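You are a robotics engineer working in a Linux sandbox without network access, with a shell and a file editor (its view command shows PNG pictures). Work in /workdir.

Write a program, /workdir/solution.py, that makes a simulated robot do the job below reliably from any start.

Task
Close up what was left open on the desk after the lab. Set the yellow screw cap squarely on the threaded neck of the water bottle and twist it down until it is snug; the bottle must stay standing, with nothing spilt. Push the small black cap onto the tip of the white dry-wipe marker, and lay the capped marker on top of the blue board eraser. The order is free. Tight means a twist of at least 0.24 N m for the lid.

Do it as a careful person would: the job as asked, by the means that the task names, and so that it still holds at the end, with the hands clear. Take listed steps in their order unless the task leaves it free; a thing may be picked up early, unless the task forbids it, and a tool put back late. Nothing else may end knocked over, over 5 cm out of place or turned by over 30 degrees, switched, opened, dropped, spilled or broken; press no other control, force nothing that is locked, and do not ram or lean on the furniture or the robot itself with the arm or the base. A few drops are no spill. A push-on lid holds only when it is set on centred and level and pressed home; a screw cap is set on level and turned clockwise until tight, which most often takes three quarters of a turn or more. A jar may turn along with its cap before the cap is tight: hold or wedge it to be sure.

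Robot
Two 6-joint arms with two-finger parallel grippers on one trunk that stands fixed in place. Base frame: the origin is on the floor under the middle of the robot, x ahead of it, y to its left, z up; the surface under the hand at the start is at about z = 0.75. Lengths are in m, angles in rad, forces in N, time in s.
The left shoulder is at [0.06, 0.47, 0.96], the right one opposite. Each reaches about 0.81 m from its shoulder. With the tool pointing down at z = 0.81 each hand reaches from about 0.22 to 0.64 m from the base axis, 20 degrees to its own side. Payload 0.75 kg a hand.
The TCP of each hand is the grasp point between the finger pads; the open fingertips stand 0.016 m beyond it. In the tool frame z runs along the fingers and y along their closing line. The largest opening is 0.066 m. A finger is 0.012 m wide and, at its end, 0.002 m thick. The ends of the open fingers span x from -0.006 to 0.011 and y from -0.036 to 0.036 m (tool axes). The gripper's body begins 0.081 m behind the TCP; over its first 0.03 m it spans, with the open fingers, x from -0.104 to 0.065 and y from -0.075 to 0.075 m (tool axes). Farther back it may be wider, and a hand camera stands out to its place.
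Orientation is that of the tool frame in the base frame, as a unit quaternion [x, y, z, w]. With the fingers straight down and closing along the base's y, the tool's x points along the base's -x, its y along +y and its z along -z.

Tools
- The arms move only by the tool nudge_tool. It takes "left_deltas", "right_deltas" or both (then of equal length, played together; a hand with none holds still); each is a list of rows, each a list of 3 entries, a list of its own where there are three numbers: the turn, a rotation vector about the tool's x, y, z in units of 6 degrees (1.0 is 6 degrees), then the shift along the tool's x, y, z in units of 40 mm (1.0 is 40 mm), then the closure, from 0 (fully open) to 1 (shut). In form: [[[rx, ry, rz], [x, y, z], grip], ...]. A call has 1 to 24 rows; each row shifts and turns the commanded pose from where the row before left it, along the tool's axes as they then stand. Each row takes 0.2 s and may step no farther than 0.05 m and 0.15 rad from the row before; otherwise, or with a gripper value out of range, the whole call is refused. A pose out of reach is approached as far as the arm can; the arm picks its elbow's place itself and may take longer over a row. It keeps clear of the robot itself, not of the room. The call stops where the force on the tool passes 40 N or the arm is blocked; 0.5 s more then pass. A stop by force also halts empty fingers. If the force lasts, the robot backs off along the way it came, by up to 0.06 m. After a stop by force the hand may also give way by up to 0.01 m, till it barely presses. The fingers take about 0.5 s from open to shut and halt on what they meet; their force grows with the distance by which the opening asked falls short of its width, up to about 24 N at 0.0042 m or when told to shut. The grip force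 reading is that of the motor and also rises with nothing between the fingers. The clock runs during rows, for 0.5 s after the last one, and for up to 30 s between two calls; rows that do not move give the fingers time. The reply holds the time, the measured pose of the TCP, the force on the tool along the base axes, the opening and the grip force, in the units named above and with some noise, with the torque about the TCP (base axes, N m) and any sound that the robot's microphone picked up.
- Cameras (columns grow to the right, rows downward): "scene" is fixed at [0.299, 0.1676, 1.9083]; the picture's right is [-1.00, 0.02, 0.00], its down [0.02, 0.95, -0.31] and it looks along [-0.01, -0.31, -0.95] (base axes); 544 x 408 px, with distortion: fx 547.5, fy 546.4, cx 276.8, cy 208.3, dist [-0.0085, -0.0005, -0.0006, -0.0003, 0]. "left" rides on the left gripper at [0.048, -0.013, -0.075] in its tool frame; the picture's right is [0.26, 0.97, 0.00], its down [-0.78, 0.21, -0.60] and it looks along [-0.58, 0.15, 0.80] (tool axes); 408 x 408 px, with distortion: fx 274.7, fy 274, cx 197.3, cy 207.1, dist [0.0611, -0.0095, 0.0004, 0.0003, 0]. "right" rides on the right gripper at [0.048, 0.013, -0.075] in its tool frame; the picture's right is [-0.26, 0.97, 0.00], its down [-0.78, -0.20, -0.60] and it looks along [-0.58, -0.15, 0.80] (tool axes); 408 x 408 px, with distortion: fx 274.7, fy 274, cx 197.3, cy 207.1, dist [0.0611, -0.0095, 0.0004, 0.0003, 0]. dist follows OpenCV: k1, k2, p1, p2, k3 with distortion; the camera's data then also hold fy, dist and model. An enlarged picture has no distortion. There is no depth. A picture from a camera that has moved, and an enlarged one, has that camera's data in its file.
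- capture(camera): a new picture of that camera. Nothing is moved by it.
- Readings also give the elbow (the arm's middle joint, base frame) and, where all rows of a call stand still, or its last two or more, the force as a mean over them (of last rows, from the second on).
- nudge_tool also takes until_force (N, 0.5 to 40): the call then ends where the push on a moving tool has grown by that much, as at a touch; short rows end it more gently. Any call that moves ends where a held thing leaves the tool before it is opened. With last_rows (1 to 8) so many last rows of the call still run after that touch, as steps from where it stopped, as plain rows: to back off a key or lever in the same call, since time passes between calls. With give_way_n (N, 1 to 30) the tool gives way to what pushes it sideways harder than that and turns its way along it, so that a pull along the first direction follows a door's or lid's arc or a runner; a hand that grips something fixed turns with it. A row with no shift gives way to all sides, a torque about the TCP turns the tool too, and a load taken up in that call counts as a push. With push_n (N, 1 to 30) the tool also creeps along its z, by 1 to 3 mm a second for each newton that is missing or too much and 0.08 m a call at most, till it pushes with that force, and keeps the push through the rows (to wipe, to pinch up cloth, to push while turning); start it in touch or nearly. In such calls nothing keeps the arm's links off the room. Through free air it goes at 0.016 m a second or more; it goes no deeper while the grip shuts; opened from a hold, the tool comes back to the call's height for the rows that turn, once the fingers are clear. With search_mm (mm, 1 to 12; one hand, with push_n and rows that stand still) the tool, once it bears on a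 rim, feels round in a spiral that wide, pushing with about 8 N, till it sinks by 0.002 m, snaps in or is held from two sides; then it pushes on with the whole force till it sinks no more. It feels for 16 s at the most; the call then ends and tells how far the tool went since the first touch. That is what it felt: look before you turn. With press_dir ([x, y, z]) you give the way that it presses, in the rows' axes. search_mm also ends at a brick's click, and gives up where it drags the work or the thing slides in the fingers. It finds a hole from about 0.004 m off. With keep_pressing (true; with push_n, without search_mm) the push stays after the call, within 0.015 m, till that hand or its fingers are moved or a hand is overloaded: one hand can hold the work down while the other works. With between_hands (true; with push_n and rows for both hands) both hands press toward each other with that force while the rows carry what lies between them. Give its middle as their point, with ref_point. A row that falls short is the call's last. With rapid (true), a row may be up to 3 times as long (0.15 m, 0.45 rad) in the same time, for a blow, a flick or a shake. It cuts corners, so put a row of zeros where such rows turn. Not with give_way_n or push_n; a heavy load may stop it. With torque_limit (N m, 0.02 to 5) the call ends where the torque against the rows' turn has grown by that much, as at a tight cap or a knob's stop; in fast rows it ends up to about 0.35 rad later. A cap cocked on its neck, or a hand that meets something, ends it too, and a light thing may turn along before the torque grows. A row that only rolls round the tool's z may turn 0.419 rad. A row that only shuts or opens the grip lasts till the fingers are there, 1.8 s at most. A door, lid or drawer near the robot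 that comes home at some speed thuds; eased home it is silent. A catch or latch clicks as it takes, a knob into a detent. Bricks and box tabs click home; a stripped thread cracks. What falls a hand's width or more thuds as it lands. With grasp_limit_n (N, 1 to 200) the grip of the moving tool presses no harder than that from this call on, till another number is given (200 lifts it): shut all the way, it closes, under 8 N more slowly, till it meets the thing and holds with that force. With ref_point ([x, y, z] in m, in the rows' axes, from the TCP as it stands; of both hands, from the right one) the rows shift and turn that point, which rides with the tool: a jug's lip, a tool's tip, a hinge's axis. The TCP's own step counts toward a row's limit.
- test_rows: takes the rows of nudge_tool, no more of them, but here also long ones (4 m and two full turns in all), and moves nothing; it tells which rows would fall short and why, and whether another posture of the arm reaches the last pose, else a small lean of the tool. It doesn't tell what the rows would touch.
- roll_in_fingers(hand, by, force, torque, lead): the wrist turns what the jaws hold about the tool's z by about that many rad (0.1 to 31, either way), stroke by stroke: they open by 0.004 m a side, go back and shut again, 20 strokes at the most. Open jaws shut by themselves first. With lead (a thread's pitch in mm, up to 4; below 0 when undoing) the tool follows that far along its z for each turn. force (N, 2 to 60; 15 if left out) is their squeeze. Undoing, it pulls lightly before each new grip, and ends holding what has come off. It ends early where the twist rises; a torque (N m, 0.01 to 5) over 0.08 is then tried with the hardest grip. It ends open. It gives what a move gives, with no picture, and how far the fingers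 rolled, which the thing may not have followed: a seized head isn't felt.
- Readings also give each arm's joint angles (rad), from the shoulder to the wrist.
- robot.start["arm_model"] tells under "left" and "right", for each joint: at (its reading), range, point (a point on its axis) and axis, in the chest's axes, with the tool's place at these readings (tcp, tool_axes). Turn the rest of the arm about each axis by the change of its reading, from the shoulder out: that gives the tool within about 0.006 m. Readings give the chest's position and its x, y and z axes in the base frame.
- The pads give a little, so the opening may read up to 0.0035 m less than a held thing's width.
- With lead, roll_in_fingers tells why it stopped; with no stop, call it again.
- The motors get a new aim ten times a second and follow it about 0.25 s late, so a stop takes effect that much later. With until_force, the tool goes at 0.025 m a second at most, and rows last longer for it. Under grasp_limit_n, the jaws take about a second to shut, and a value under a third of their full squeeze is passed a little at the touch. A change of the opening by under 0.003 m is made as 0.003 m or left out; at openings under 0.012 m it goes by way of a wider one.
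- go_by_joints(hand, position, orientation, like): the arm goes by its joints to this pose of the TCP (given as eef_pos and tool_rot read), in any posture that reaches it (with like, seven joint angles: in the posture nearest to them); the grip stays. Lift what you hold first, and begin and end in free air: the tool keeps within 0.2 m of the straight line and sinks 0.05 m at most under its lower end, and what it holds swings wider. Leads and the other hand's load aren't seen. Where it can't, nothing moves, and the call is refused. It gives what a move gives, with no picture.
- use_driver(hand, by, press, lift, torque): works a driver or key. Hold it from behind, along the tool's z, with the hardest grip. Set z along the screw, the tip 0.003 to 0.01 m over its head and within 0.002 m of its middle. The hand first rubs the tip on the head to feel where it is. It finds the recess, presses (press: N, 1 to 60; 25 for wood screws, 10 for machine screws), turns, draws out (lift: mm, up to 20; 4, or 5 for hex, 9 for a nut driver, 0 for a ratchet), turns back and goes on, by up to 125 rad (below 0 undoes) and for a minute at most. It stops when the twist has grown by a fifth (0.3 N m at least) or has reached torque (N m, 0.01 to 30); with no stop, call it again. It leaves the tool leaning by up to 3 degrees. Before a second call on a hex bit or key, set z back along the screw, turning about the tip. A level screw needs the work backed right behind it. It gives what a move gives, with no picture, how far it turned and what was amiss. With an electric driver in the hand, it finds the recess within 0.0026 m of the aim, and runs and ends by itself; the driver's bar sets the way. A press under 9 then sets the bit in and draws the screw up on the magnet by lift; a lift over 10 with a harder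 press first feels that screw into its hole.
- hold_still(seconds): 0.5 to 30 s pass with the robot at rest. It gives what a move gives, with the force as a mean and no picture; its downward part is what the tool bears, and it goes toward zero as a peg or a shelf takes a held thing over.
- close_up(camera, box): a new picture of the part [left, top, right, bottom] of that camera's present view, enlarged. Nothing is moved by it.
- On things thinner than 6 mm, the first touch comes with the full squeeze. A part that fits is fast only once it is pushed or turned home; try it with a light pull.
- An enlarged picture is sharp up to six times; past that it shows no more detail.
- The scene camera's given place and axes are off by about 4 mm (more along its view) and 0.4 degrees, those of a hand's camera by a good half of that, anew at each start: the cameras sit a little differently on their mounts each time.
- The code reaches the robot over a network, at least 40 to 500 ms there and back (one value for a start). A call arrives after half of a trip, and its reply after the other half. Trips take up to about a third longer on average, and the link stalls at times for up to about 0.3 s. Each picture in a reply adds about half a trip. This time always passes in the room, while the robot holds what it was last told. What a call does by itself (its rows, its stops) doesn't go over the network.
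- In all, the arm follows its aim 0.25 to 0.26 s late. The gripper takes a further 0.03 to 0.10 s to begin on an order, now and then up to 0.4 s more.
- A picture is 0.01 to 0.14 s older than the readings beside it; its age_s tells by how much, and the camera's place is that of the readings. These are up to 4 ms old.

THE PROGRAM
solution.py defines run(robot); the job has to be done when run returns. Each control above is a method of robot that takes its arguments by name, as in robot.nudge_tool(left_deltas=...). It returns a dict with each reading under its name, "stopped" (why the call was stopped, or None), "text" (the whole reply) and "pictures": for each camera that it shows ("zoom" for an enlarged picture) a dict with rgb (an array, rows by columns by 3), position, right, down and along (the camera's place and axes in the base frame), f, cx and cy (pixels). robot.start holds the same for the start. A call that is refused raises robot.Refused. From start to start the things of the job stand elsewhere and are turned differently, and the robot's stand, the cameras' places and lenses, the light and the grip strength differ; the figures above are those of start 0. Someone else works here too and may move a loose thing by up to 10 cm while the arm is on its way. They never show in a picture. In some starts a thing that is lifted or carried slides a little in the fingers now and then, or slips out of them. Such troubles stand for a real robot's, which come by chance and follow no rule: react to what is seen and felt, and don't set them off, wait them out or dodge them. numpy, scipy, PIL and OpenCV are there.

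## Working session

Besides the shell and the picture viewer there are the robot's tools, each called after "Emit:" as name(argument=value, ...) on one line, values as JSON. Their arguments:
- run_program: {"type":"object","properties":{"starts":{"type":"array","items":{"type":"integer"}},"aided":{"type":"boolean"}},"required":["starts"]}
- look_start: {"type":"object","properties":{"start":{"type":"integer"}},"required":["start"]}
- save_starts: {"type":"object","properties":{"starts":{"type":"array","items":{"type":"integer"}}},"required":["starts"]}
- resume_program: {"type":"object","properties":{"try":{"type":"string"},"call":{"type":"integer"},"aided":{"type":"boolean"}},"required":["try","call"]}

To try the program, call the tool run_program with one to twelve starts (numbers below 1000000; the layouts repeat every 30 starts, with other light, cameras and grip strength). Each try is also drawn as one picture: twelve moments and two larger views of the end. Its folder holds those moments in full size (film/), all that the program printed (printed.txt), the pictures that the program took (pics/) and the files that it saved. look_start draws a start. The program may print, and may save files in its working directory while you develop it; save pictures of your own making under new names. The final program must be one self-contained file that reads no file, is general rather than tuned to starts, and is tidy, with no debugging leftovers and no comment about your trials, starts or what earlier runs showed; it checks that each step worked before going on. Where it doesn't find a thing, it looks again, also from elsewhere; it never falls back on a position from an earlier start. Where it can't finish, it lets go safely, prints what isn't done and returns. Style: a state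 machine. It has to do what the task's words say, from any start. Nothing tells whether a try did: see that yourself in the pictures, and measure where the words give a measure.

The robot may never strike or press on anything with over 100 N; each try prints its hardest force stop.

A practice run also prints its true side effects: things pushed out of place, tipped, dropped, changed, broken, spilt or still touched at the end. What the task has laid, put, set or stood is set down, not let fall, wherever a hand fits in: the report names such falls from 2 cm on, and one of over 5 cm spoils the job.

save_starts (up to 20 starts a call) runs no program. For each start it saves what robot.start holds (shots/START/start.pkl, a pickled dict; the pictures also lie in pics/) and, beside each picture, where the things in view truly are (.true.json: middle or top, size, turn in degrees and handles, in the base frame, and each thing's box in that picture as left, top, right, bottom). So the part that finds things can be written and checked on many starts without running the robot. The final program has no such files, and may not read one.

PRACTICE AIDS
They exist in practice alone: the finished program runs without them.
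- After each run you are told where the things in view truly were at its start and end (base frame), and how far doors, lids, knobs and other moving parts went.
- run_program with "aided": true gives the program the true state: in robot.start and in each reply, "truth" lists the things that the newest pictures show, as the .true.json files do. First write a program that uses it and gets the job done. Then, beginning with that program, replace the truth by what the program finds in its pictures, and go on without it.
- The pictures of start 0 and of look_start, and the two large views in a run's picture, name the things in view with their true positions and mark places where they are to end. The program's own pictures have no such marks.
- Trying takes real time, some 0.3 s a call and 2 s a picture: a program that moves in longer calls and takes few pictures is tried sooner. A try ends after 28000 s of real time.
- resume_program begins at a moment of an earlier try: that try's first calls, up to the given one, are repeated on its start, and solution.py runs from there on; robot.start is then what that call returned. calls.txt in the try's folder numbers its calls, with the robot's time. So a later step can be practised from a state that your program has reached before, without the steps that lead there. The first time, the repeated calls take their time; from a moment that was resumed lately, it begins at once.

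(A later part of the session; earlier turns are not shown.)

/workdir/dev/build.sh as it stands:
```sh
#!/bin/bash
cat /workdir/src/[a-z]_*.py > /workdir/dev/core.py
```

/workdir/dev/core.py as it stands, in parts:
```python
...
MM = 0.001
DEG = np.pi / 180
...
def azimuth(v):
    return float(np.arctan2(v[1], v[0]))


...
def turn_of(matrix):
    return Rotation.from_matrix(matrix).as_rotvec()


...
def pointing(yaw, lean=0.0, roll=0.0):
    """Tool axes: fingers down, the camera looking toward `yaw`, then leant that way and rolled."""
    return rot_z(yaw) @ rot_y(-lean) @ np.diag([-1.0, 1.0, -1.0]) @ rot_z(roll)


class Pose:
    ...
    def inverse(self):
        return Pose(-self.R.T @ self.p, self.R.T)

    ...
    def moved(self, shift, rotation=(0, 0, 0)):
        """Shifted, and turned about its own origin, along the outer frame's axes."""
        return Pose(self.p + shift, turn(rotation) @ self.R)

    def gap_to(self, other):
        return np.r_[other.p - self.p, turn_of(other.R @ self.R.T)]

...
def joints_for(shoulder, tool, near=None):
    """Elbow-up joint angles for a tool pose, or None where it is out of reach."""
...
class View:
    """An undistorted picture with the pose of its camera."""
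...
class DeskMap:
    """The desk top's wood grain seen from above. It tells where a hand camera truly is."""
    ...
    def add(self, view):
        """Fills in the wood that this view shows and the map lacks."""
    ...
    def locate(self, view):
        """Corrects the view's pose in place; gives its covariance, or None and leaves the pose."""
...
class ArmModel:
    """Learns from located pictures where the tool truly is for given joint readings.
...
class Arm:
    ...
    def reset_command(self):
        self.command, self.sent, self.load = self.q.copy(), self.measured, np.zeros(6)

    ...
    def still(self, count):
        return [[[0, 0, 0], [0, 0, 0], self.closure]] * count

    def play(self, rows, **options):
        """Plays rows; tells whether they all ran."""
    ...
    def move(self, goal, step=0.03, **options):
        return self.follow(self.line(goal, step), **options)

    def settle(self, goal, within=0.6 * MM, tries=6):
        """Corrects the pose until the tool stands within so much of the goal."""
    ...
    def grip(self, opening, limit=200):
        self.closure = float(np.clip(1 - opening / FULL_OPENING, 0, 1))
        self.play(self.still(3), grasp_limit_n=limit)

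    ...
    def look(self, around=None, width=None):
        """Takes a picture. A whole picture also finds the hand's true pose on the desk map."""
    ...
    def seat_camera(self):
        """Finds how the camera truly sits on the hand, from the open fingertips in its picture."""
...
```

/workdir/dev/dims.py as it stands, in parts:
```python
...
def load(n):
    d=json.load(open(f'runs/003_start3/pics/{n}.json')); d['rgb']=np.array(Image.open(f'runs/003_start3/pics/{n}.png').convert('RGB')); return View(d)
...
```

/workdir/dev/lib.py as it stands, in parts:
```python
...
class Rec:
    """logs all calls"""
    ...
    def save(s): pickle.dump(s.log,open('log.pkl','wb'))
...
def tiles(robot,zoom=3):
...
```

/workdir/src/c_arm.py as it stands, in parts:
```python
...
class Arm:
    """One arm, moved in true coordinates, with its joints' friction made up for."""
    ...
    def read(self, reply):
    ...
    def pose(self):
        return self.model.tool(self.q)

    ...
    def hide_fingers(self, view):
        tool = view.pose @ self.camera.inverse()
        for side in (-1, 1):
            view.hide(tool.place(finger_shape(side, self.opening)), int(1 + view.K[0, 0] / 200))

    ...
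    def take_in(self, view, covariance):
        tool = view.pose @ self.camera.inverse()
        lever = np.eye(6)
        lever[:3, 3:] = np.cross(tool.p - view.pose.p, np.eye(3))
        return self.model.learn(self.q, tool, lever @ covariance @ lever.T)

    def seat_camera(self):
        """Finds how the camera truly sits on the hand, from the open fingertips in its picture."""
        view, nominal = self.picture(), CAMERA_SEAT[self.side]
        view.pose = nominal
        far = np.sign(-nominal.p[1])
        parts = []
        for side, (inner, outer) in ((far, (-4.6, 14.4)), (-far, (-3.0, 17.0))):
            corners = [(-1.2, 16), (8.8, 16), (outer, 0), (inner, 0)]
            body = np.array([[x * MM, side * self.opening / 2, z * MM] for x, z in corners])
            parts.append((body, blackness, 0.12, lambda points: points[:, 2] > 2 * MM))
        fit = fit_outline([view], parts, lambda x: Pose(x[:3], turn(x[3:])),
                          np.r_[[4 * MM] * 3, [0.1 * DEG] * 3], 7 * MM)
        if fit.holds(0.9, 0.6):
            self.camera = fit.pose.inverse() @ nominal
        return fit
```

View /workdir/start0/pics/000_scene.png

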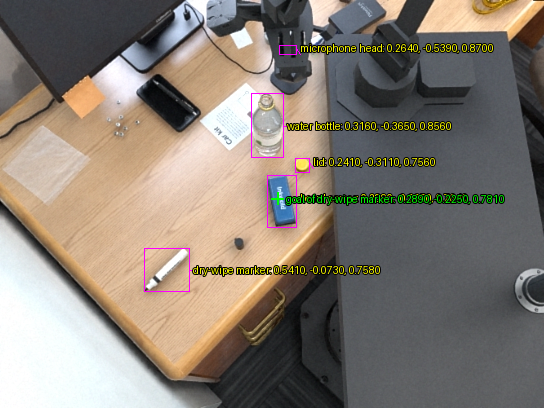

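```bash
cd /workdir; cat dev/mont.py; cat runs/004_start3/solution.py; ls runs/004_start3/pics/*.png | wc -l; python3 dev/mont.py 6 300 $(ls runs/004_start3/pics/*.png | tail -n +8 | head -30)
```

```text
import sys, numpy as np, cv2, os
from PIL import Image
def mont(files,out,cols=4,h=408):
    ims=[]
    for f in files:
        im=Image.open(f).convert('RGB')
        if im.height!=h: im=im.resize((int(im.width*h/im.height),h),Image.LANCZOS)
        a=np.array(im).copy(); cv2.putText(a,os.path.basename(f)[:-4],(3,14),0,0.5,(255,0,0),1); ims.append(a)
    rows=[np.hstack(ims[i:i+cols]) for i in range(0,len(ims),cols)]
    W=max(r.shape[1] for r in rows)
    Image.fromarray(np.vstack([np.pad(r,((0,0),(0,W-r.shape[1]),(0,0))) for r in rows])).save(out)
if __name__=='__main__':
    mont(sys.argv[3:],'/workdir/dev/o.png',int(sys.argv[1]),int(sys.argv[2]))
import sys; sys.path.insert(0,'/workdir/dev')
from lib import *
def run(robot):
    robot=Rec(robot)
    try: go(robot)
    finally: robot.save()
def go(robot):
    A=Arm(robot,'right'); L=Arm(robot,'left')
    A.go([0.3,-0.6,1.2],down(-30))
    tiles(robot)
    cap=lambda h='right':robot.capture(camera=h)
    A.go([0.3,-0.3,1.1],down(35)); cap()
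    A.go([0.33,-0.2,1.05],down(45)); cap()
    A.go([0.383,-0.128,0.95],down(45)); cap()
    A.go([0.383,-0.128,0.85],down(45)); cap()
    robot.close_up(camera='right',box=[0,0,408,408])
    for d in ([0,0,0],[2,0,0],[2,0,0],[2,0,0],[-2,0,0],[-2,0,0],[-2,0,0],[-2,0,0],[0,2,0],[0,2,0],[0,2,0],[0,0,2],[0,0,2],[0,0,2],[0,0,2],[0,0,-2],[0,0,-2],[0,0,-2],[0,0,-2]):
        A.go(A.p+np.array(d)/1000)
    cap()
    A.show(robot.hold_still(seconds=2))
    for R in (down(90),down(135),down(45),down(0),down(-45),down(45),down(45,25),down(45,50),down(45,20),down(45,-15),down(135,25),down(135,0),down(45)):
        A.go(None,R); cap()
    A.go([0.5,-0.1,0.85],down(45,15)); cap()
    A.go([0.54,-0.073,0.82],down(45,15)); cap()
    A.go([0.4,-0.2,1.08],down(45)); cap()
    A.go([0.3,-0.5,1.15],down(0))
    L.go([0.3,0.25,1.15],down(-40)); L.go([0.33,0.05,1.0],down(-55,30)); cap('left')
    L.go([0.35,-0.06,0.88],down(-60,45)); cap('left')
    L.go([0.37,-0.1,0.82],down(-60,45)); cap('left')
    L.go([0.4,-0.05,0.9],down(-60,70)); cap('left')
    L.go([0.4,-0.05,0.9],down(-60,70,90)); cap('left')
    L.go([0.4,-0.05,0.9],down(-60,70,0)); cap('left')
    L.go([0.4,-0.05,0.9],down(-60,70,-90)); cap('left')
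36
```

View /workdir/dev/o.png

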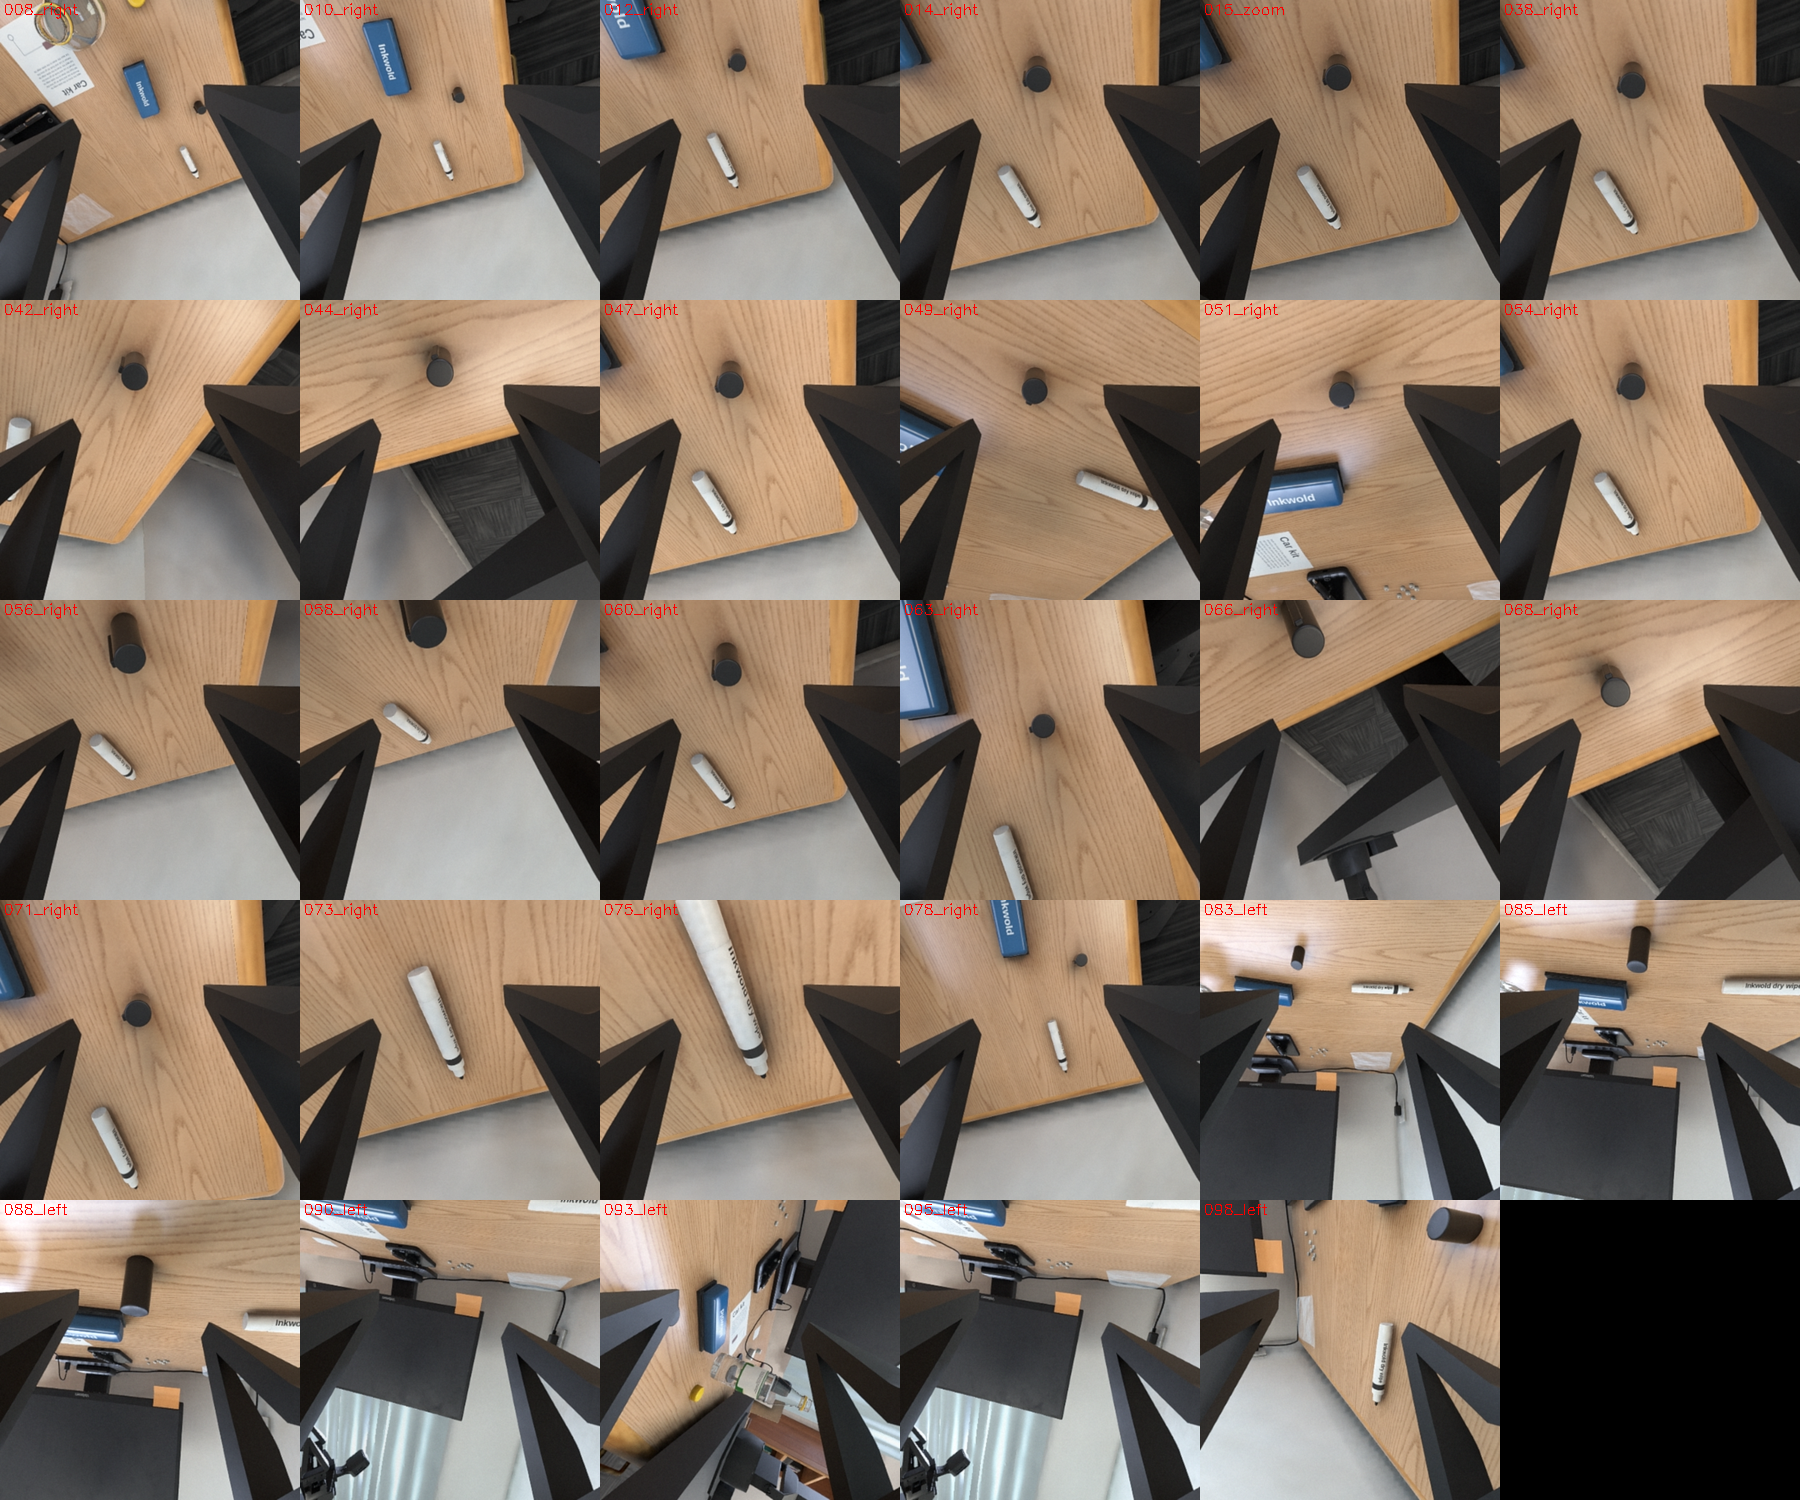

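```bash
cd /workdir; sed -i 's/(far, (-4.6, 14.4)), (-far, (-3.0, 17.0))/(far, (-4.6, 13.9)), (-far, (-2.5, 14.9))/' src/c_arm.py; bash dev/build.sh; cat > dev/t_map.py <<'E'
import sys,pickle,time; sys.path.insert(0,'/workdir/dev')
from core import *
np.set_printoptions(precision=2,suppress=True,linewidth=200)
log=pickle.load(open(sys.argv[1],'rb'))
class R: start=log[0][2]
desk=DeskMap()
t=time.time()
for n,k,r in log:
    if n=='close_up' and k['camera']=='scene': desk.add(View(r['pictures']['zoom']))
print('map',time.time()-t)
arms={s:Arm(R,s,desk) for s in('left','right')}
for i,(n,k,r) in enumerate(log):
    if n=='capture':
        a=arms[k['camera']]; a.read(r)
        v=View(r['pictures'][k['camera']]); g=a.pose@a.camera; v.pose=g; a.hide_fingers(v)
        t=time.time(); c=desk.locate(v)
        if c is None: print(i,'none',time.time()-t); continue
        tool=v.pose@a.camera.inverse(); d=a.pose.gap_to(tool)
        ok=a.take_in(v,c)
        print(i,k['camera'],ok,'surprise',d[:3]*1e3,d[3:]/DEG,'sd',np.sqrt(np.diag(c))*[1e3,1e3,1e3,57,57,57],round(time.time()-t,2))
E
python3 dev/t_map.py runs/004_start3/log.pkl; python3 dev/t_map.py runs/004_start8/log.pkl
```

```text
map 0.20397210121154785
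map 0.1567833423614502Traceback (most recent call last):
  File "/workdir/dev/t_map.py", line 14, in <module>
    a=arms[k['camera']]; a.read(r)
                         ~~~~~~^^^
  File "/workdir/dev/core.py", line 599, in read
    rough = np.array(reply[self.side + "_joint angles"])[[0, 1, 3, 4, 5, 6]] * self.signs
                     ~~~~~^^^^^^^^^^^^^^^^^^^^^^^^^^^^^
KeyError: 'right_joint angles'
Traceback (most recent call last):
  File "/workdir/dev/t_map.py", line 14, in <module>
    a=arms[k['camera']]; a.read(r)
                         ~~~~~~^^^
  File "/workdir/dev/core.py", line 599, in read
    rough = np.array(reply[self.side + "_joint angles"])[[0, 1, 3, 4, 5, 6]] * self.signs
                     ~~~~~^^^^^^^^^^^^^^^^^^^^^^^^^^^^^
KeyError: 'right_joint angles'
```

```bash
cd /workdir; python3 - <<'E'
import pickle
log=pickle.load(open('runs/004_start3/log.pkl','rb'))
for i in (0,1,2,7,8):
    n,k,r=log[i]; print(n,list(r.keys())); 
    if i in(7,8): print(r['text'])
print({k:(v if k!='rgb' else v.shape) for k,v in log[8][2]['pictures']['right'].items()})
E
sed -i 's/^    if n==.capture.:/    if n=="nudge_tool": [a.read(r) for a in arms.values()]\n&/; s/; a.read(r)$//' dev/t_map.py; python3 dev/t_map.py runs/004_start3/log.pkl; python3 dev/t_map.py runs/004_start8/log.pkl
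```

```text
start ['stopped', 'text', 'time', 'left_eef_pos', 'left_tool_rot', 'left_force', 'left_wrist_torque', 'left_width', 'left_finger_force', 'left_joint angles', 'left_elbow', 'right_eef_pos', 'right_tool_rot', 'right_force', 'right_wrist_torque', 'right_width', 'right_finger_force', 'right_joint angles', 'right_elbow', 'chest position', 'chest axes', 'truth', 'pictures', 'arm_model']
nudge_tool ['stopped', 'text', 'time', 'left_eef_pos', 'left_tool_rot', 'left_force', 'left_wrist_torque', 'left_width', 'left_finger_force', 'left_joint angles', 'left_elbow', 'right_eef_pos', 'right_tool_rot', 'right_force', 'right_wrist_torque', 'right_width', 'right_finger_force', 'right_joint angles', 'right_elbow', "right joints allow a turn about the tool's z of", 'chest position', 'chest axes', 'truth', 'pictures']
close_up ['stopped', 'text', '3.00 times; it has an f, cx and cy of its own', 'truth', 'pictures']
capture ['stopped', 'text', 'taken', 'truth', 'pictures']
taken
nudge_tool ['stopped', 'text', 'time', 'left_eef_pos', 'left_tool_rot', 'left_force', 'left_wrist_torque', 'left_width', 'left_finger_force', 'left_joint angles', 'left_elbow', 'right_eef_pos', 'right_tool_rot', 'right_force', 'right_wrist_torque', 'right_width', 'right_finger_force', 'right_joint angles', 'right_elbow', "right joints allow a turn about the tool's z of", 'chest position', 'chest axes', 'truth', 'pictures']
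time: 7.4
left_eef_pos: [0.2998, 0.4699, 1.0915]
left_tool_rot: [-0.001, 1.0, 0.0, -0.004]
left_force: [1.0, -1.5, 0.7]
left_wrist_torque: [0.09, 0.05, 0.04]
left_width: 0.0659
left_finger_force: 0.1
left_joint angles: [0.0, -0.382, 0.0, 1.85, 0.0, 1.684, 0.002]
left_elbow: [0.0029, 0.4701, 1.261]
right_eef_pos: [0.3295, -0.2037, 1.0499]
right_tool_rot: [-0.38, 0.925, -0.002, -0.006]
right_force: [-10.9, -11.3, -7.3]
right_wrist_torque: [-0.25, 0.34, -0.03]
right_width: 0.0659
right_finger_force: 0.2
right_joint angles: [0.78, 0.073, 0.0, 1.515, 0.0, 1.566, -0.002]
right_elbow: [0.118, -0.4128, 1.255]
right joints allow a turn about the tool's z of: [2.967, -2.967]
chest position: [0.0, -0.0, 0.9599]
chest axes: [[1.0, 0.0, 0.0], [0.0, 1.0, 0.0], [0.0, 0.0, 1.0]]
map 0.18952274322509766
7 right True surprise [-1.43  5.56  4.19] [ 2.88  1.4  -2.16] sd [0.6  1.02 0.5  0.13 0.08 0.03] 0.53
9 right True surprise [-0.72 -0.27 -0.04] [-0.11 -0.22  0.04] sd [0.54 0.57 0.37 0.07 0.08 0.03] 0.27
11 right True surprise [ 0.64 -1.02 -1.31] [-0.09  0.08 -0.19] sd [0.29 0.32 0.18 0.06 0.06 0.02] 0.24
13 right True surprise [-0.4   0.31  0.22] [-0.01  0.01  0.03] sd [0.12 0.17 0.07 0.04 0.03 0.01] 0.27
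34 right True surprise [ 0.18 -0.16  0.67] [ 0.12 -0.01  0.03] sd [0.11 0.16 0.07 0.04 0.03 0.01] 0.29
37 right True surprise [-2.48 -0.7   0.12] [-0.13  0.33  0.13] sd [0.2  0.17 0.08 0.05 0.05 0.02] 0.24
39 right True surprise [-0.62 -1.19  0.22] [0.21 0.11 0.06] sd [0.33 0.3  0.18 0.1  0.09 0.03] 0.21
41 right True surprise [ 0.15 -0.08  0.14] [-0.02  0.01 -0.04] sd [0.11 0.16 0.07 0.04 0.03 0.01] 0.28
43 right True surprise [-0.15 -0.05  0.1 ] [ 0.05  0.01 -0.03] sd [0.09 0.13 0.08 0.03 0.02 0.02] 0.29
45 right True surprise [ 0.2  -0.21  0.14] [ 0.06 -0.06 -0.03] sd [0.14 0.15 0.09 0.04 0.04 0.02] 0.31
47 right True surprise [-0.01  0.22  0.29] [ 0.06 -0.01  0.12] sd [0.11 0.16 0.07 0.04 0.03 0.01] 0.28
49 right True surprise [-0.92 -0.58 -0.12] [ 0.16 -0.18  0.  ] sd [0.1  0.15 0.1  0.04 0.04 0.02] 0.25
51 right True surprise [-0.2  -0.62 -0.94] [-0.12 -0.17 -0.02] sd [0.09 0.15 0.14 0.04 0.04 0.02] 0.23
53 right True surprise [0.02 0.   0.01] [-0.07  0.16  0.  ] sd [0.12 0.16 0.08 0.04 0.04 0.01] 0.22
55 right True surprise [ 0.32  0.25 -0.32] [-0.27 -0.05 -0.02] sd [0.16 0.19 0.07 0.05 0.04 0.01] 0.26
57 right True surprise [ 0.1  -0.35  0.08] [0.26 0.05 0.11] sd [0.32 0.27 0.34 0.09 0.1  0.06] 0.2
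59 right True surprise [0.29 0.5  0.86] [ 0.13 -0.06 -0.09] sd [0.26 0.23 0.16 0.08 0.08 0.03] 0.26
61 right True surprise [0.14 0.12 0.04] [-0.08 -0.06 -0.07] sd [0.1  0.13 0.06 0.04 0.03 0.01] 0.32
63 right True surprise [ 0.09 -0.33  0.02] [ 0.05  0.   -0.03] sd [0.1  0.12 0.06 0.04 0.03 0.02] 0.24
65 right True surprise [-0.75 -0.51 -0.53] [-0.03  0.08 -0.08] sd [0.08 0.11 0.05 0.04 0.04 0.02] 0.23
67 right True surprise [-0.46  0.42  0.66] [-0.22 -0.04 -0.08] sd [0.54 0.48 0.21 0.06 0.07 0.02] 0.31
71 left True surprise [ 0.82  2.61 -0.46] [ 2.35 -2.7  -3.4 ] sd [0.6  0.59 0.59 0.07 0.09 0.07] 0.47
73 left True surprise [-0.78 -0.35  0.04] [ 0.01  0.19 -0.01] sd [0.38 0.35 0.39 0.08 0.05 0.08] 0.2
75 left True surprise [0.48 0.24 0.29] [0.16 0.04 0.1 ] sd [0.23 0.2  0.23 0.07 0.05 0.08] 0.25
77 left True surprise [-0.33  0.84 -1.23] [-0.09 -0.1   0.02] sd [1.52 1.57 0.92 0.12 0.14 0.32] 0.24
79 left True surprise [-0.29 -0.01  1.33] [ 0.08  0.27 -0.21] sd [0.68 0.25 0.67 0.12 0.08 0.11] 0.21
81 left True surprise [ 0.19  0.09 -0.97] [-0.08 -0.03  0.1 ] sd [1.67 1.64 0.97 0.12 0.14 0.34] 0.26
83 left True surprise [-0.53  0.08 -0.83] [-0.12  0.02 -0.  ] sd [0.21 0.25 0.33 0.04 0.06 0.05] 0.21
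map 0.15410685539245605
7 right True surprise [ 6.33 -6.8   0.81] [-0.96  0.85  3.45] sd [0.64 0.95 0.4  0.12 0.08 0.03] 0.25
9 right True surprise [ 1.05 -0.47  0.91] [ 0.12 -0.05 -0.17] sd [0.46 0.5  0.27 0.07 0.07 0.02] 0.22
11 right True surprise [-0.45  0.3   0.03] [0.04 0.09 0.08] sd [0.26 0.29 0.14 0.05 0.05 0.02] 0.25
13 right True surprise [-0.47 -0.28 -0.08] [-0.1   0.06 -0.05] sd [0.13 0.15 0.06 0.04 0.04 0.01] 0.24
34 right True surprise [0.04 0.16 0.32] [0.03 0.03 0.  ] sd [0.13 0.15 0.07 0.04 0.04 0.01] 0.29
37 right True surprise [-0.86  0.57  0.33] [-0.05  0.17  0.08] sd [0.2  0.21 0.12 0.07 0.05 0.02] 0.26
39 right True surprise [0.08 0.29 0.35] [-0.06  0.06  0.04] sd [0.28 0.28 0.16 0.09 0.08 0.02] 0.25
41 right True surprise [0.04 0.1  0.13] [-0.02  0.09 -0.26] sd [0.13 0.15 0.06 0.04 0.04 0.01] 0.28
43 right True surprise [ 0.46 -0.21 -0.07] [-0.17 -0.19 -0.28] sd [0.09 0.14 0.08 0.04 0.02 0.02] 0.26
45 right True surprise [-0.47  0.48 -0.06] [ 0.2  -0.05  0.02] sd [0.12 0.14 0.11 0.04 0.03 0.02] 0.32
47 right True surprise [-0.8   0.69  0.05] [0.18 0.23 0.35] sd [0.13 0.15 0.06 0.04 0.04 0.01] 0.25
49 right True surprise [0.24 0.   0.  ] [ 0.22 -0.15 -0.1 ] sd [0.11 0.15 0.1  0.05 0.04 0.02] 0.21
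51 right True surprise [-0.81 -0.2  -1.3 ] [ 0.05 -0.15  0.22] sd [0.11 0.16 0.17 0.06 0.04 0.02] 0.23
53 right True surprise [ 0.14 -0.12  0.35] [-0.23  0.33 -0.02] sd [0.14 0.16 0.08 0.05 0.04 0.01] 0.23
55 right True surprise [-0.   -0.04 -0.94] [-0.09  0.05 -0.01] sd [0.16 0.16 0.06 0.04 0.05 0.01] 0.32
57 right True surprise [ 0.2   0.28 -0.01] [ 0.12 -0.05 -0.01] sd [0.28 0.22 0.31 0.08 0.1  0.05] 0.29
59 right True surprise [0.77 0.07 0.05] [-0.01 -0.28  0.06] sd [0.27 0.21 0.17 0.07 0.09 0.02] 0.18
61 right True surprise [-0.09 -0.11  0.19] [-0.04 -0.12 -0.36] sd [0.11 0.12 0.05 0.03 0.03 0.01] 0.28
63 right True surprise [ 0.3   0.47 -0.08] [ 0.01 -0.04  0.26] sd [0.1  0.11 0.06 0.03 0.03 0.01] 0.25
65 right True surprise [-1.78 -1.22 -2.26] [-0.02  0.04 -0.14] sd [0.09 0.1  0.05 0.04 0.04 0.01] 0.27
67 right True surprise [-1.64 -1.17 -0.14] [-0.08 -0.19 -0.04] sd [0.55 0.56 0.23 0.07 0.07 0.02] 0.31
71 left True surprise [ 7.83 -1.66 -5.14] [0.69 1.09 1.11] sd [0.61 0.63 0.63 0.08 0.1  0.07] 0.24
73 left True surprise [ 1.62 -1.57  1.59] [-0.06 -0.14 -0.02] sd [0.33 0.3  0.34 0.07 0.05 0.08] 0.21
75 left True surprise [ 0.23  0.29 -1.13] [0.12 0.11 0.17] sd [0.19 0.16 0.22 0.07 0.05 0.07] 0.21
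77 left True surprise [ 1.06 -0.23 -0.8 ] [ 0.04 -0.    0.02] sd [1.39 1.06 0.78 0.11 0.11 0.25] 0.53
79 left True surprise [ 0.33 -0.65  1.01] [ 0.36  0.2  -0.34] sd [0.59 0.25 0.67 0.11 0.06 0.1 ] 0.2
81 left True surprise [0.5  0.52 0.51] [0.01 0.28 0.27] sd [1.4  1.01 0.73 0.1  0.1  0.24] 0.21
83 left True surprise [ 0.39  0.33 -0.83] [0.09 0.15 0.11] sd [0.22 0.28 0.34 0.04 0.07 0.05] 0.24Traceback (most recent call last):
  File "<stdin>", line 6, in <module>
KeyError: 'right'
```

```bash
cd /workdir; cat > dev/h.py <<'E'
import sys; sys.path.insert(0,'/workdir/dev')
import contextlib, traceback, time, pickle
from core import *
from lib import Rec, tiles
np.set_printoptions(precision=2,suppress=True,linewidth=220)
def harness(go):
    def run(robot):
        robot=Rec(robot)
        with open('out.txt','w') as f, contextlib.redirect_stdout(f):
            try: go(robot)
            except Exception: traceback.print_exc(file=f)
            finally: robot.save()
    return run
def truth(reply,name):
    return next((t for t in reply['truth'] if t['name']==name),None)
def setup(robot):
    desk=DeskMap(); R=Arm(robot,'right',desk); L=Arm(robot,'left',desk)
    R.move(Pose([0.3,-0.6,1.2],pointing(-30*DEG)),0.045)
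    n=len(robot.log); tiles(robot)
    views=[View(r['pictures']['zoom']) for _,_,r in robot.log[n:]]
    for v in views: desk.add(v)
    return desk,R,L,views
def extra(r):
    return [l for l in r['text'].split('\n') if not l.startswith(('left_','right_','chest','time','left joints','right joints'))]
def show(A,goal=None,tag=''):
    r=A.reply; s=A.side
    e='' if goal is None else f"err {goal.gap_to(A.pose)[:3]*1e3} {goal.gap_to(A.pose)[3:]/DEG}"
    print(tag,'t',r['time'],e,'off',(A.command-A.q)*1e3,'F',r[s+'_force'],'T',r[s+'_wrist_torque'],'w',r[s+'_width'],r[s+'_finger_force'],r['stopped'],extra(r))
E
cat > solution.py <<'E'
import sys; sys.path.insert(0,'/workdir/dev')
from h import *
def go(robot):
    desk,R,L,views=setup(robot)
    T={t['name']:t for t in robot.start['truth']}
    R.move(Pose([0.36,-0.15,1.1],pointing(40*DEG)),0.045); print(R.look().located)
    R.move(Pose([0.44,-0.12,0.86],pointing(40*DEG)),0.045); print(R.look().located)
    f=R.seat_camera(); print('seat',f.in_sight,f.agreed,f.pose.p*1e3,turn_of(f.pose.R)/DEG)
    R.model=ArmModel(R.shoulder); print(R.look().located)
    rng=np.random.default_rng(0)
    for i in range(8):
        goal=Pose(np.array([0.42,-0.07,0.85])+rng.uniform(-1,1,3)*[0.02,0.02,0.02],pointing((40+rng.uniform(-40,40))*DEG,rng.uniform(0,25)*DEG))
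        R.move(goal); show(R,goal,'move')
        for k in range(5):
            gap=R.pose.gap_to(goal)
            if np.linalg.norm(gap[:3])<0.5*MM and np.linalg.norm(gap[3:])<0.4*DEG: break
            R.move(goal,0.01); show(R,goal,'   fix')
        R.look(); print('   after look',goal.gap_to(R.pose)[:3]*1e3,goal.gap_to(R.pose)[3:]/DEG,'lead',R.lead*1e3)
    for yaw,lean in((48,0),(48,40),(-20,35)):
        goal=Pose([0.42,-0.05,0.79],pointing(yaw*DEG,lean*DEG))
        R.grip(0.066); R.move(goal.moved([0,0,0.04])); R.look(); R.grip(0); R.move(goal); R.settle(goal)
        z=0.75+0.016*np.cos(lean*DEG)
        goal.p[2]=z+0.005; R.move(goal,0.005); show(R,goal,'above')
        for k in range(14):
            R.sent0=R.sent
            R.play([[[0,0,0],(R.sent.R.T@[0,0,-0.003]/0.04).tolist(),1.0]]+R.still(3)); 
            if R.reply['stopped']: show(R,goal,'stop'); break
            R.sent=R.sent.moved([0,0,-0.003]); R.command=joints_for(R.shoulder,R.sent,R.q); show(R,goal,'push')
            if R.force[2]>28: break
        R.reset_command(); R.move(goal.moved([0,0,0.02]))
        if lean==0:
            R.move(goal,0.005); R.settle(goal); show(R,goal,'again')
            for n in (5,15,25):
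                R.play(R.still(8),push_n=n,keep_pressing=True); show(R,goal,'push_n %d'%n)
            R.reset_command(); R.play([[[0,0,0],[0,0,-0.5],1.0]]); R.reset_command()
    R.grip(0.066); R.move(Pose([0.4,-0.1,1.05],pointing(40*DEG)))
    b=np.array(T['water bottle']['centre']); yaw=azimuth(b-R.shoulder)
    for z in (1.08,1.03,1.0):
        R.move(Pose([b[0],b[1],z],pointing(yaw))); print(R.look().located); R.look([b[0],b[1],0.955],0.07)
run=harness(go)
E
python3 - <<'E'
import json
for s in range(30):
    T={t['name']:t for t in json.load(open(f'/workdir/shots/{s}/pics/000_scene.true.json'))['things']}
    g=lambda n:(T[n]['centre'][:2],T[n]['yaw']) if n in T else None
    print(s,g('water bottle'),g('board eraser'))
E
```

```text
0 ([0.316, -0.365], -38.0) ([0.289, -0.225], 99.0)
1 ([0.307, -0.205], -25.0) ([0.41, -0.243], 61.0)
2 ([0.318, -0.365], 115.0) ([0.462, -0.255], -98.0)
3 ([0.289, -0.38], -81.0) ([0.385, -0.257], 37.0)
4 ([0.265, -0.399], -95.0) ([0.326, -0.247], 71.0)
5 ([0.402, -0.335], -14.0) ([0.317, -0.208], -30.0)
6 ([0.366, -0.3], -138.0) ([0.462, -0.257], -30.0)
7 ([0.256, -0.218], 108.0) ([0.424, -0.214], -174.0)
8 ([0.301, -0.366], 139.0) ([0.457, -0.197], -58.0)
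9 ([0.402, -0.24], 32.0) ([0.278, -0.207], 167.0)
10 ([0.459, -0.274], -173.0) ([0.257, -0.19], 152.0)
11 ([0.459, -0.31], 25.0) ([0.435, -0.174], 59.0)
12 ([0.325, -0.288], -4.0) ([0.412, -0.214], -55.0)
13 ([0.284, -0.24], 57.0) ([0.446, -0.262], -37.0)
14 ([0.458, -0.33], -97.0) ([0.267, -0.196], 3.0)
15 ([0.311, -0.337], -135.0) ([0.432, -0.214], 18.0)
16 ([0.452, -0.279], 26.0) ([0.314, -0.194], 53.0)
17 ([0.298, -0.385], -3.0) ([0.263, -0.173], 141.0)
18 ([0.446, -0.3], 82.0) ([0.431, -0.191], 39.0)
19 ([0.253, -0.223], -24.0) ([0.453, -0.204], -7.0)
20 ([0.464, -0.267], 76.0) ([0.419, -0.177], 48.0)
21 ([0.426, -0.293], 1.0) ([0.223, -0.2], 89.0)
22 ([0.303, -0.348], -56.0) ([0.393, -0.235], -61.0)
23 ([0.315, -0.329], 133.0) ([0.394, -0.213], -119.0)
24 ([0.454, -0.294], -53.0) ([0.264, -0.164], -88.0)
25 ([0.3, -0.362], 168.0) ([0.272, -0.187], 99.0)
26 ([0.453, -0.249], 111.0) ([0.273, -0.212], -32.0)
27 ([0.373, -0.215], 53.0) ([0.29, -0.136], 60.0)
28 ([0.252, -0.422], 117.0) ([0.339, -0.078], -140.0)
29 ([0.357, -0.315], -128.0) ([0.436, -0.244], -39.0)
```

Emit:
run_program(starts=[0], aided=true)

```text
start 0: the program ran to its end; ended at 227 s after 149 calls; force stops 2, the hardest at 40 N; side effects: none; picture: runs/006_start0/film.png
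truly, at the start (base frame, m): dry-wipe marker middle [0.541, -0.073, 0.758], turned -45.0 degrees; board eraser middle [0.289, -0.225, 0.764], turned 99.0 degrees; water bottle middle [0.316, -0.365, 0.856], turned -38.0 degrees; microphone mute key middle [0.264, -0.539, 0.925], slid to -0.0 (shut 0.0, open 0.002); microphone head middle [0.264, -0.539, 0.87], turned to -0.0 degrees (shut 0.0, open 35.0); lid middle [0.241, -0.311, 0.756], turned -45.0 degrees
truly, at the end (base frame, m): dry-wipe marker middle [0.541, -0.073, 0.758], turned -45.0 degrees; board eraser middle [0.289, -0.225, 0.764], turned 99.0 degrees; water bottle middle [0.316, -0.365, 0.856], turned -38.0 degrees; microphone mute key middle [0.264, -0.539, 0.925], slid to -0.0 (shut 0.0, open 0.002); microphone head middle [0.264, -0.539, 0.87], turned to -0.0 degrees (shut 0.0, open 35.0); lid middle [0.241, -0.311, 0.756], turned -45.0 degrees; kit leaflet middle [0.386, -0.442, 0.751], its own corners [[0.296, -0.453, 0.75], [0.366, -0.531, 0.751], [0.476, -0.432, 0.75], [0.406, -0.354, 0.75]], 100% lying open; desk microphone middle [0.264, -0.539, 0.8], turned -45.0 degrees; phone home key middle [0.504, -0.433, 0.761], slid to -0.0 (shut 0.0, open 0.002); marker cap middle [0.383, -0.128, 0.767], turned -45.0 degrees; pen middle [0.534, -0.488, 0.765], turned -42.0 degrees; microphone cord middle [0.398, -0.617, 0.781]; mobile phone middle [0.55, -0.479, 0.755], turned -45.0 degrees; white bottle cap middle [0.301, -0.654, 0.76], turned -45.0 degrees; monitor screen middle [0.565, -0.657, 1.033], turned to -0.0 degrees (shut 0.0, open 15.0); paper scrap middle [0.38, -0.662, 0.751], its own corners [[0.349, -0.644, 0.751], [0.374, -0.698, 0.751], [0.411, -0.681, 0.751], [0.385, -0.627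, 0.75]], 100% lying open
truly, parts that move: microphone mute key slides from 0 (shut) to 2 (open) mm: -0 at the start, -0 to -0 on the way, -0 at the end; microphone head turns from 0 (shut) to 35 (open) degrees: -0 at the start, -0 to -0 on the way, -0 at the end; monitor screen turns from 0 (shut) to 15 (open) degrees: -0 at the start, -0 to -0 on the way, -0 at the end; top left desk drawer slides from 0 (shut) to 400 (open) mm: 0 at the start, 0 to 0 on the way, 0 at the end; phone home key slides from 0 (shut) to 2 (open) mm: -0 at the start, -0 to -0 on the way, -0 at the end; middle left desk drawer slides from 0 (shut) to 400 (open) mm: 0 at the start, 0 to 0 on the way, 0 at the end; blue car rear right wheel turns from 0 (shut) to 360 (open) degrees: 2.1 at the start, 2.1 to 2.1 on the way, 2.1 at the end
```

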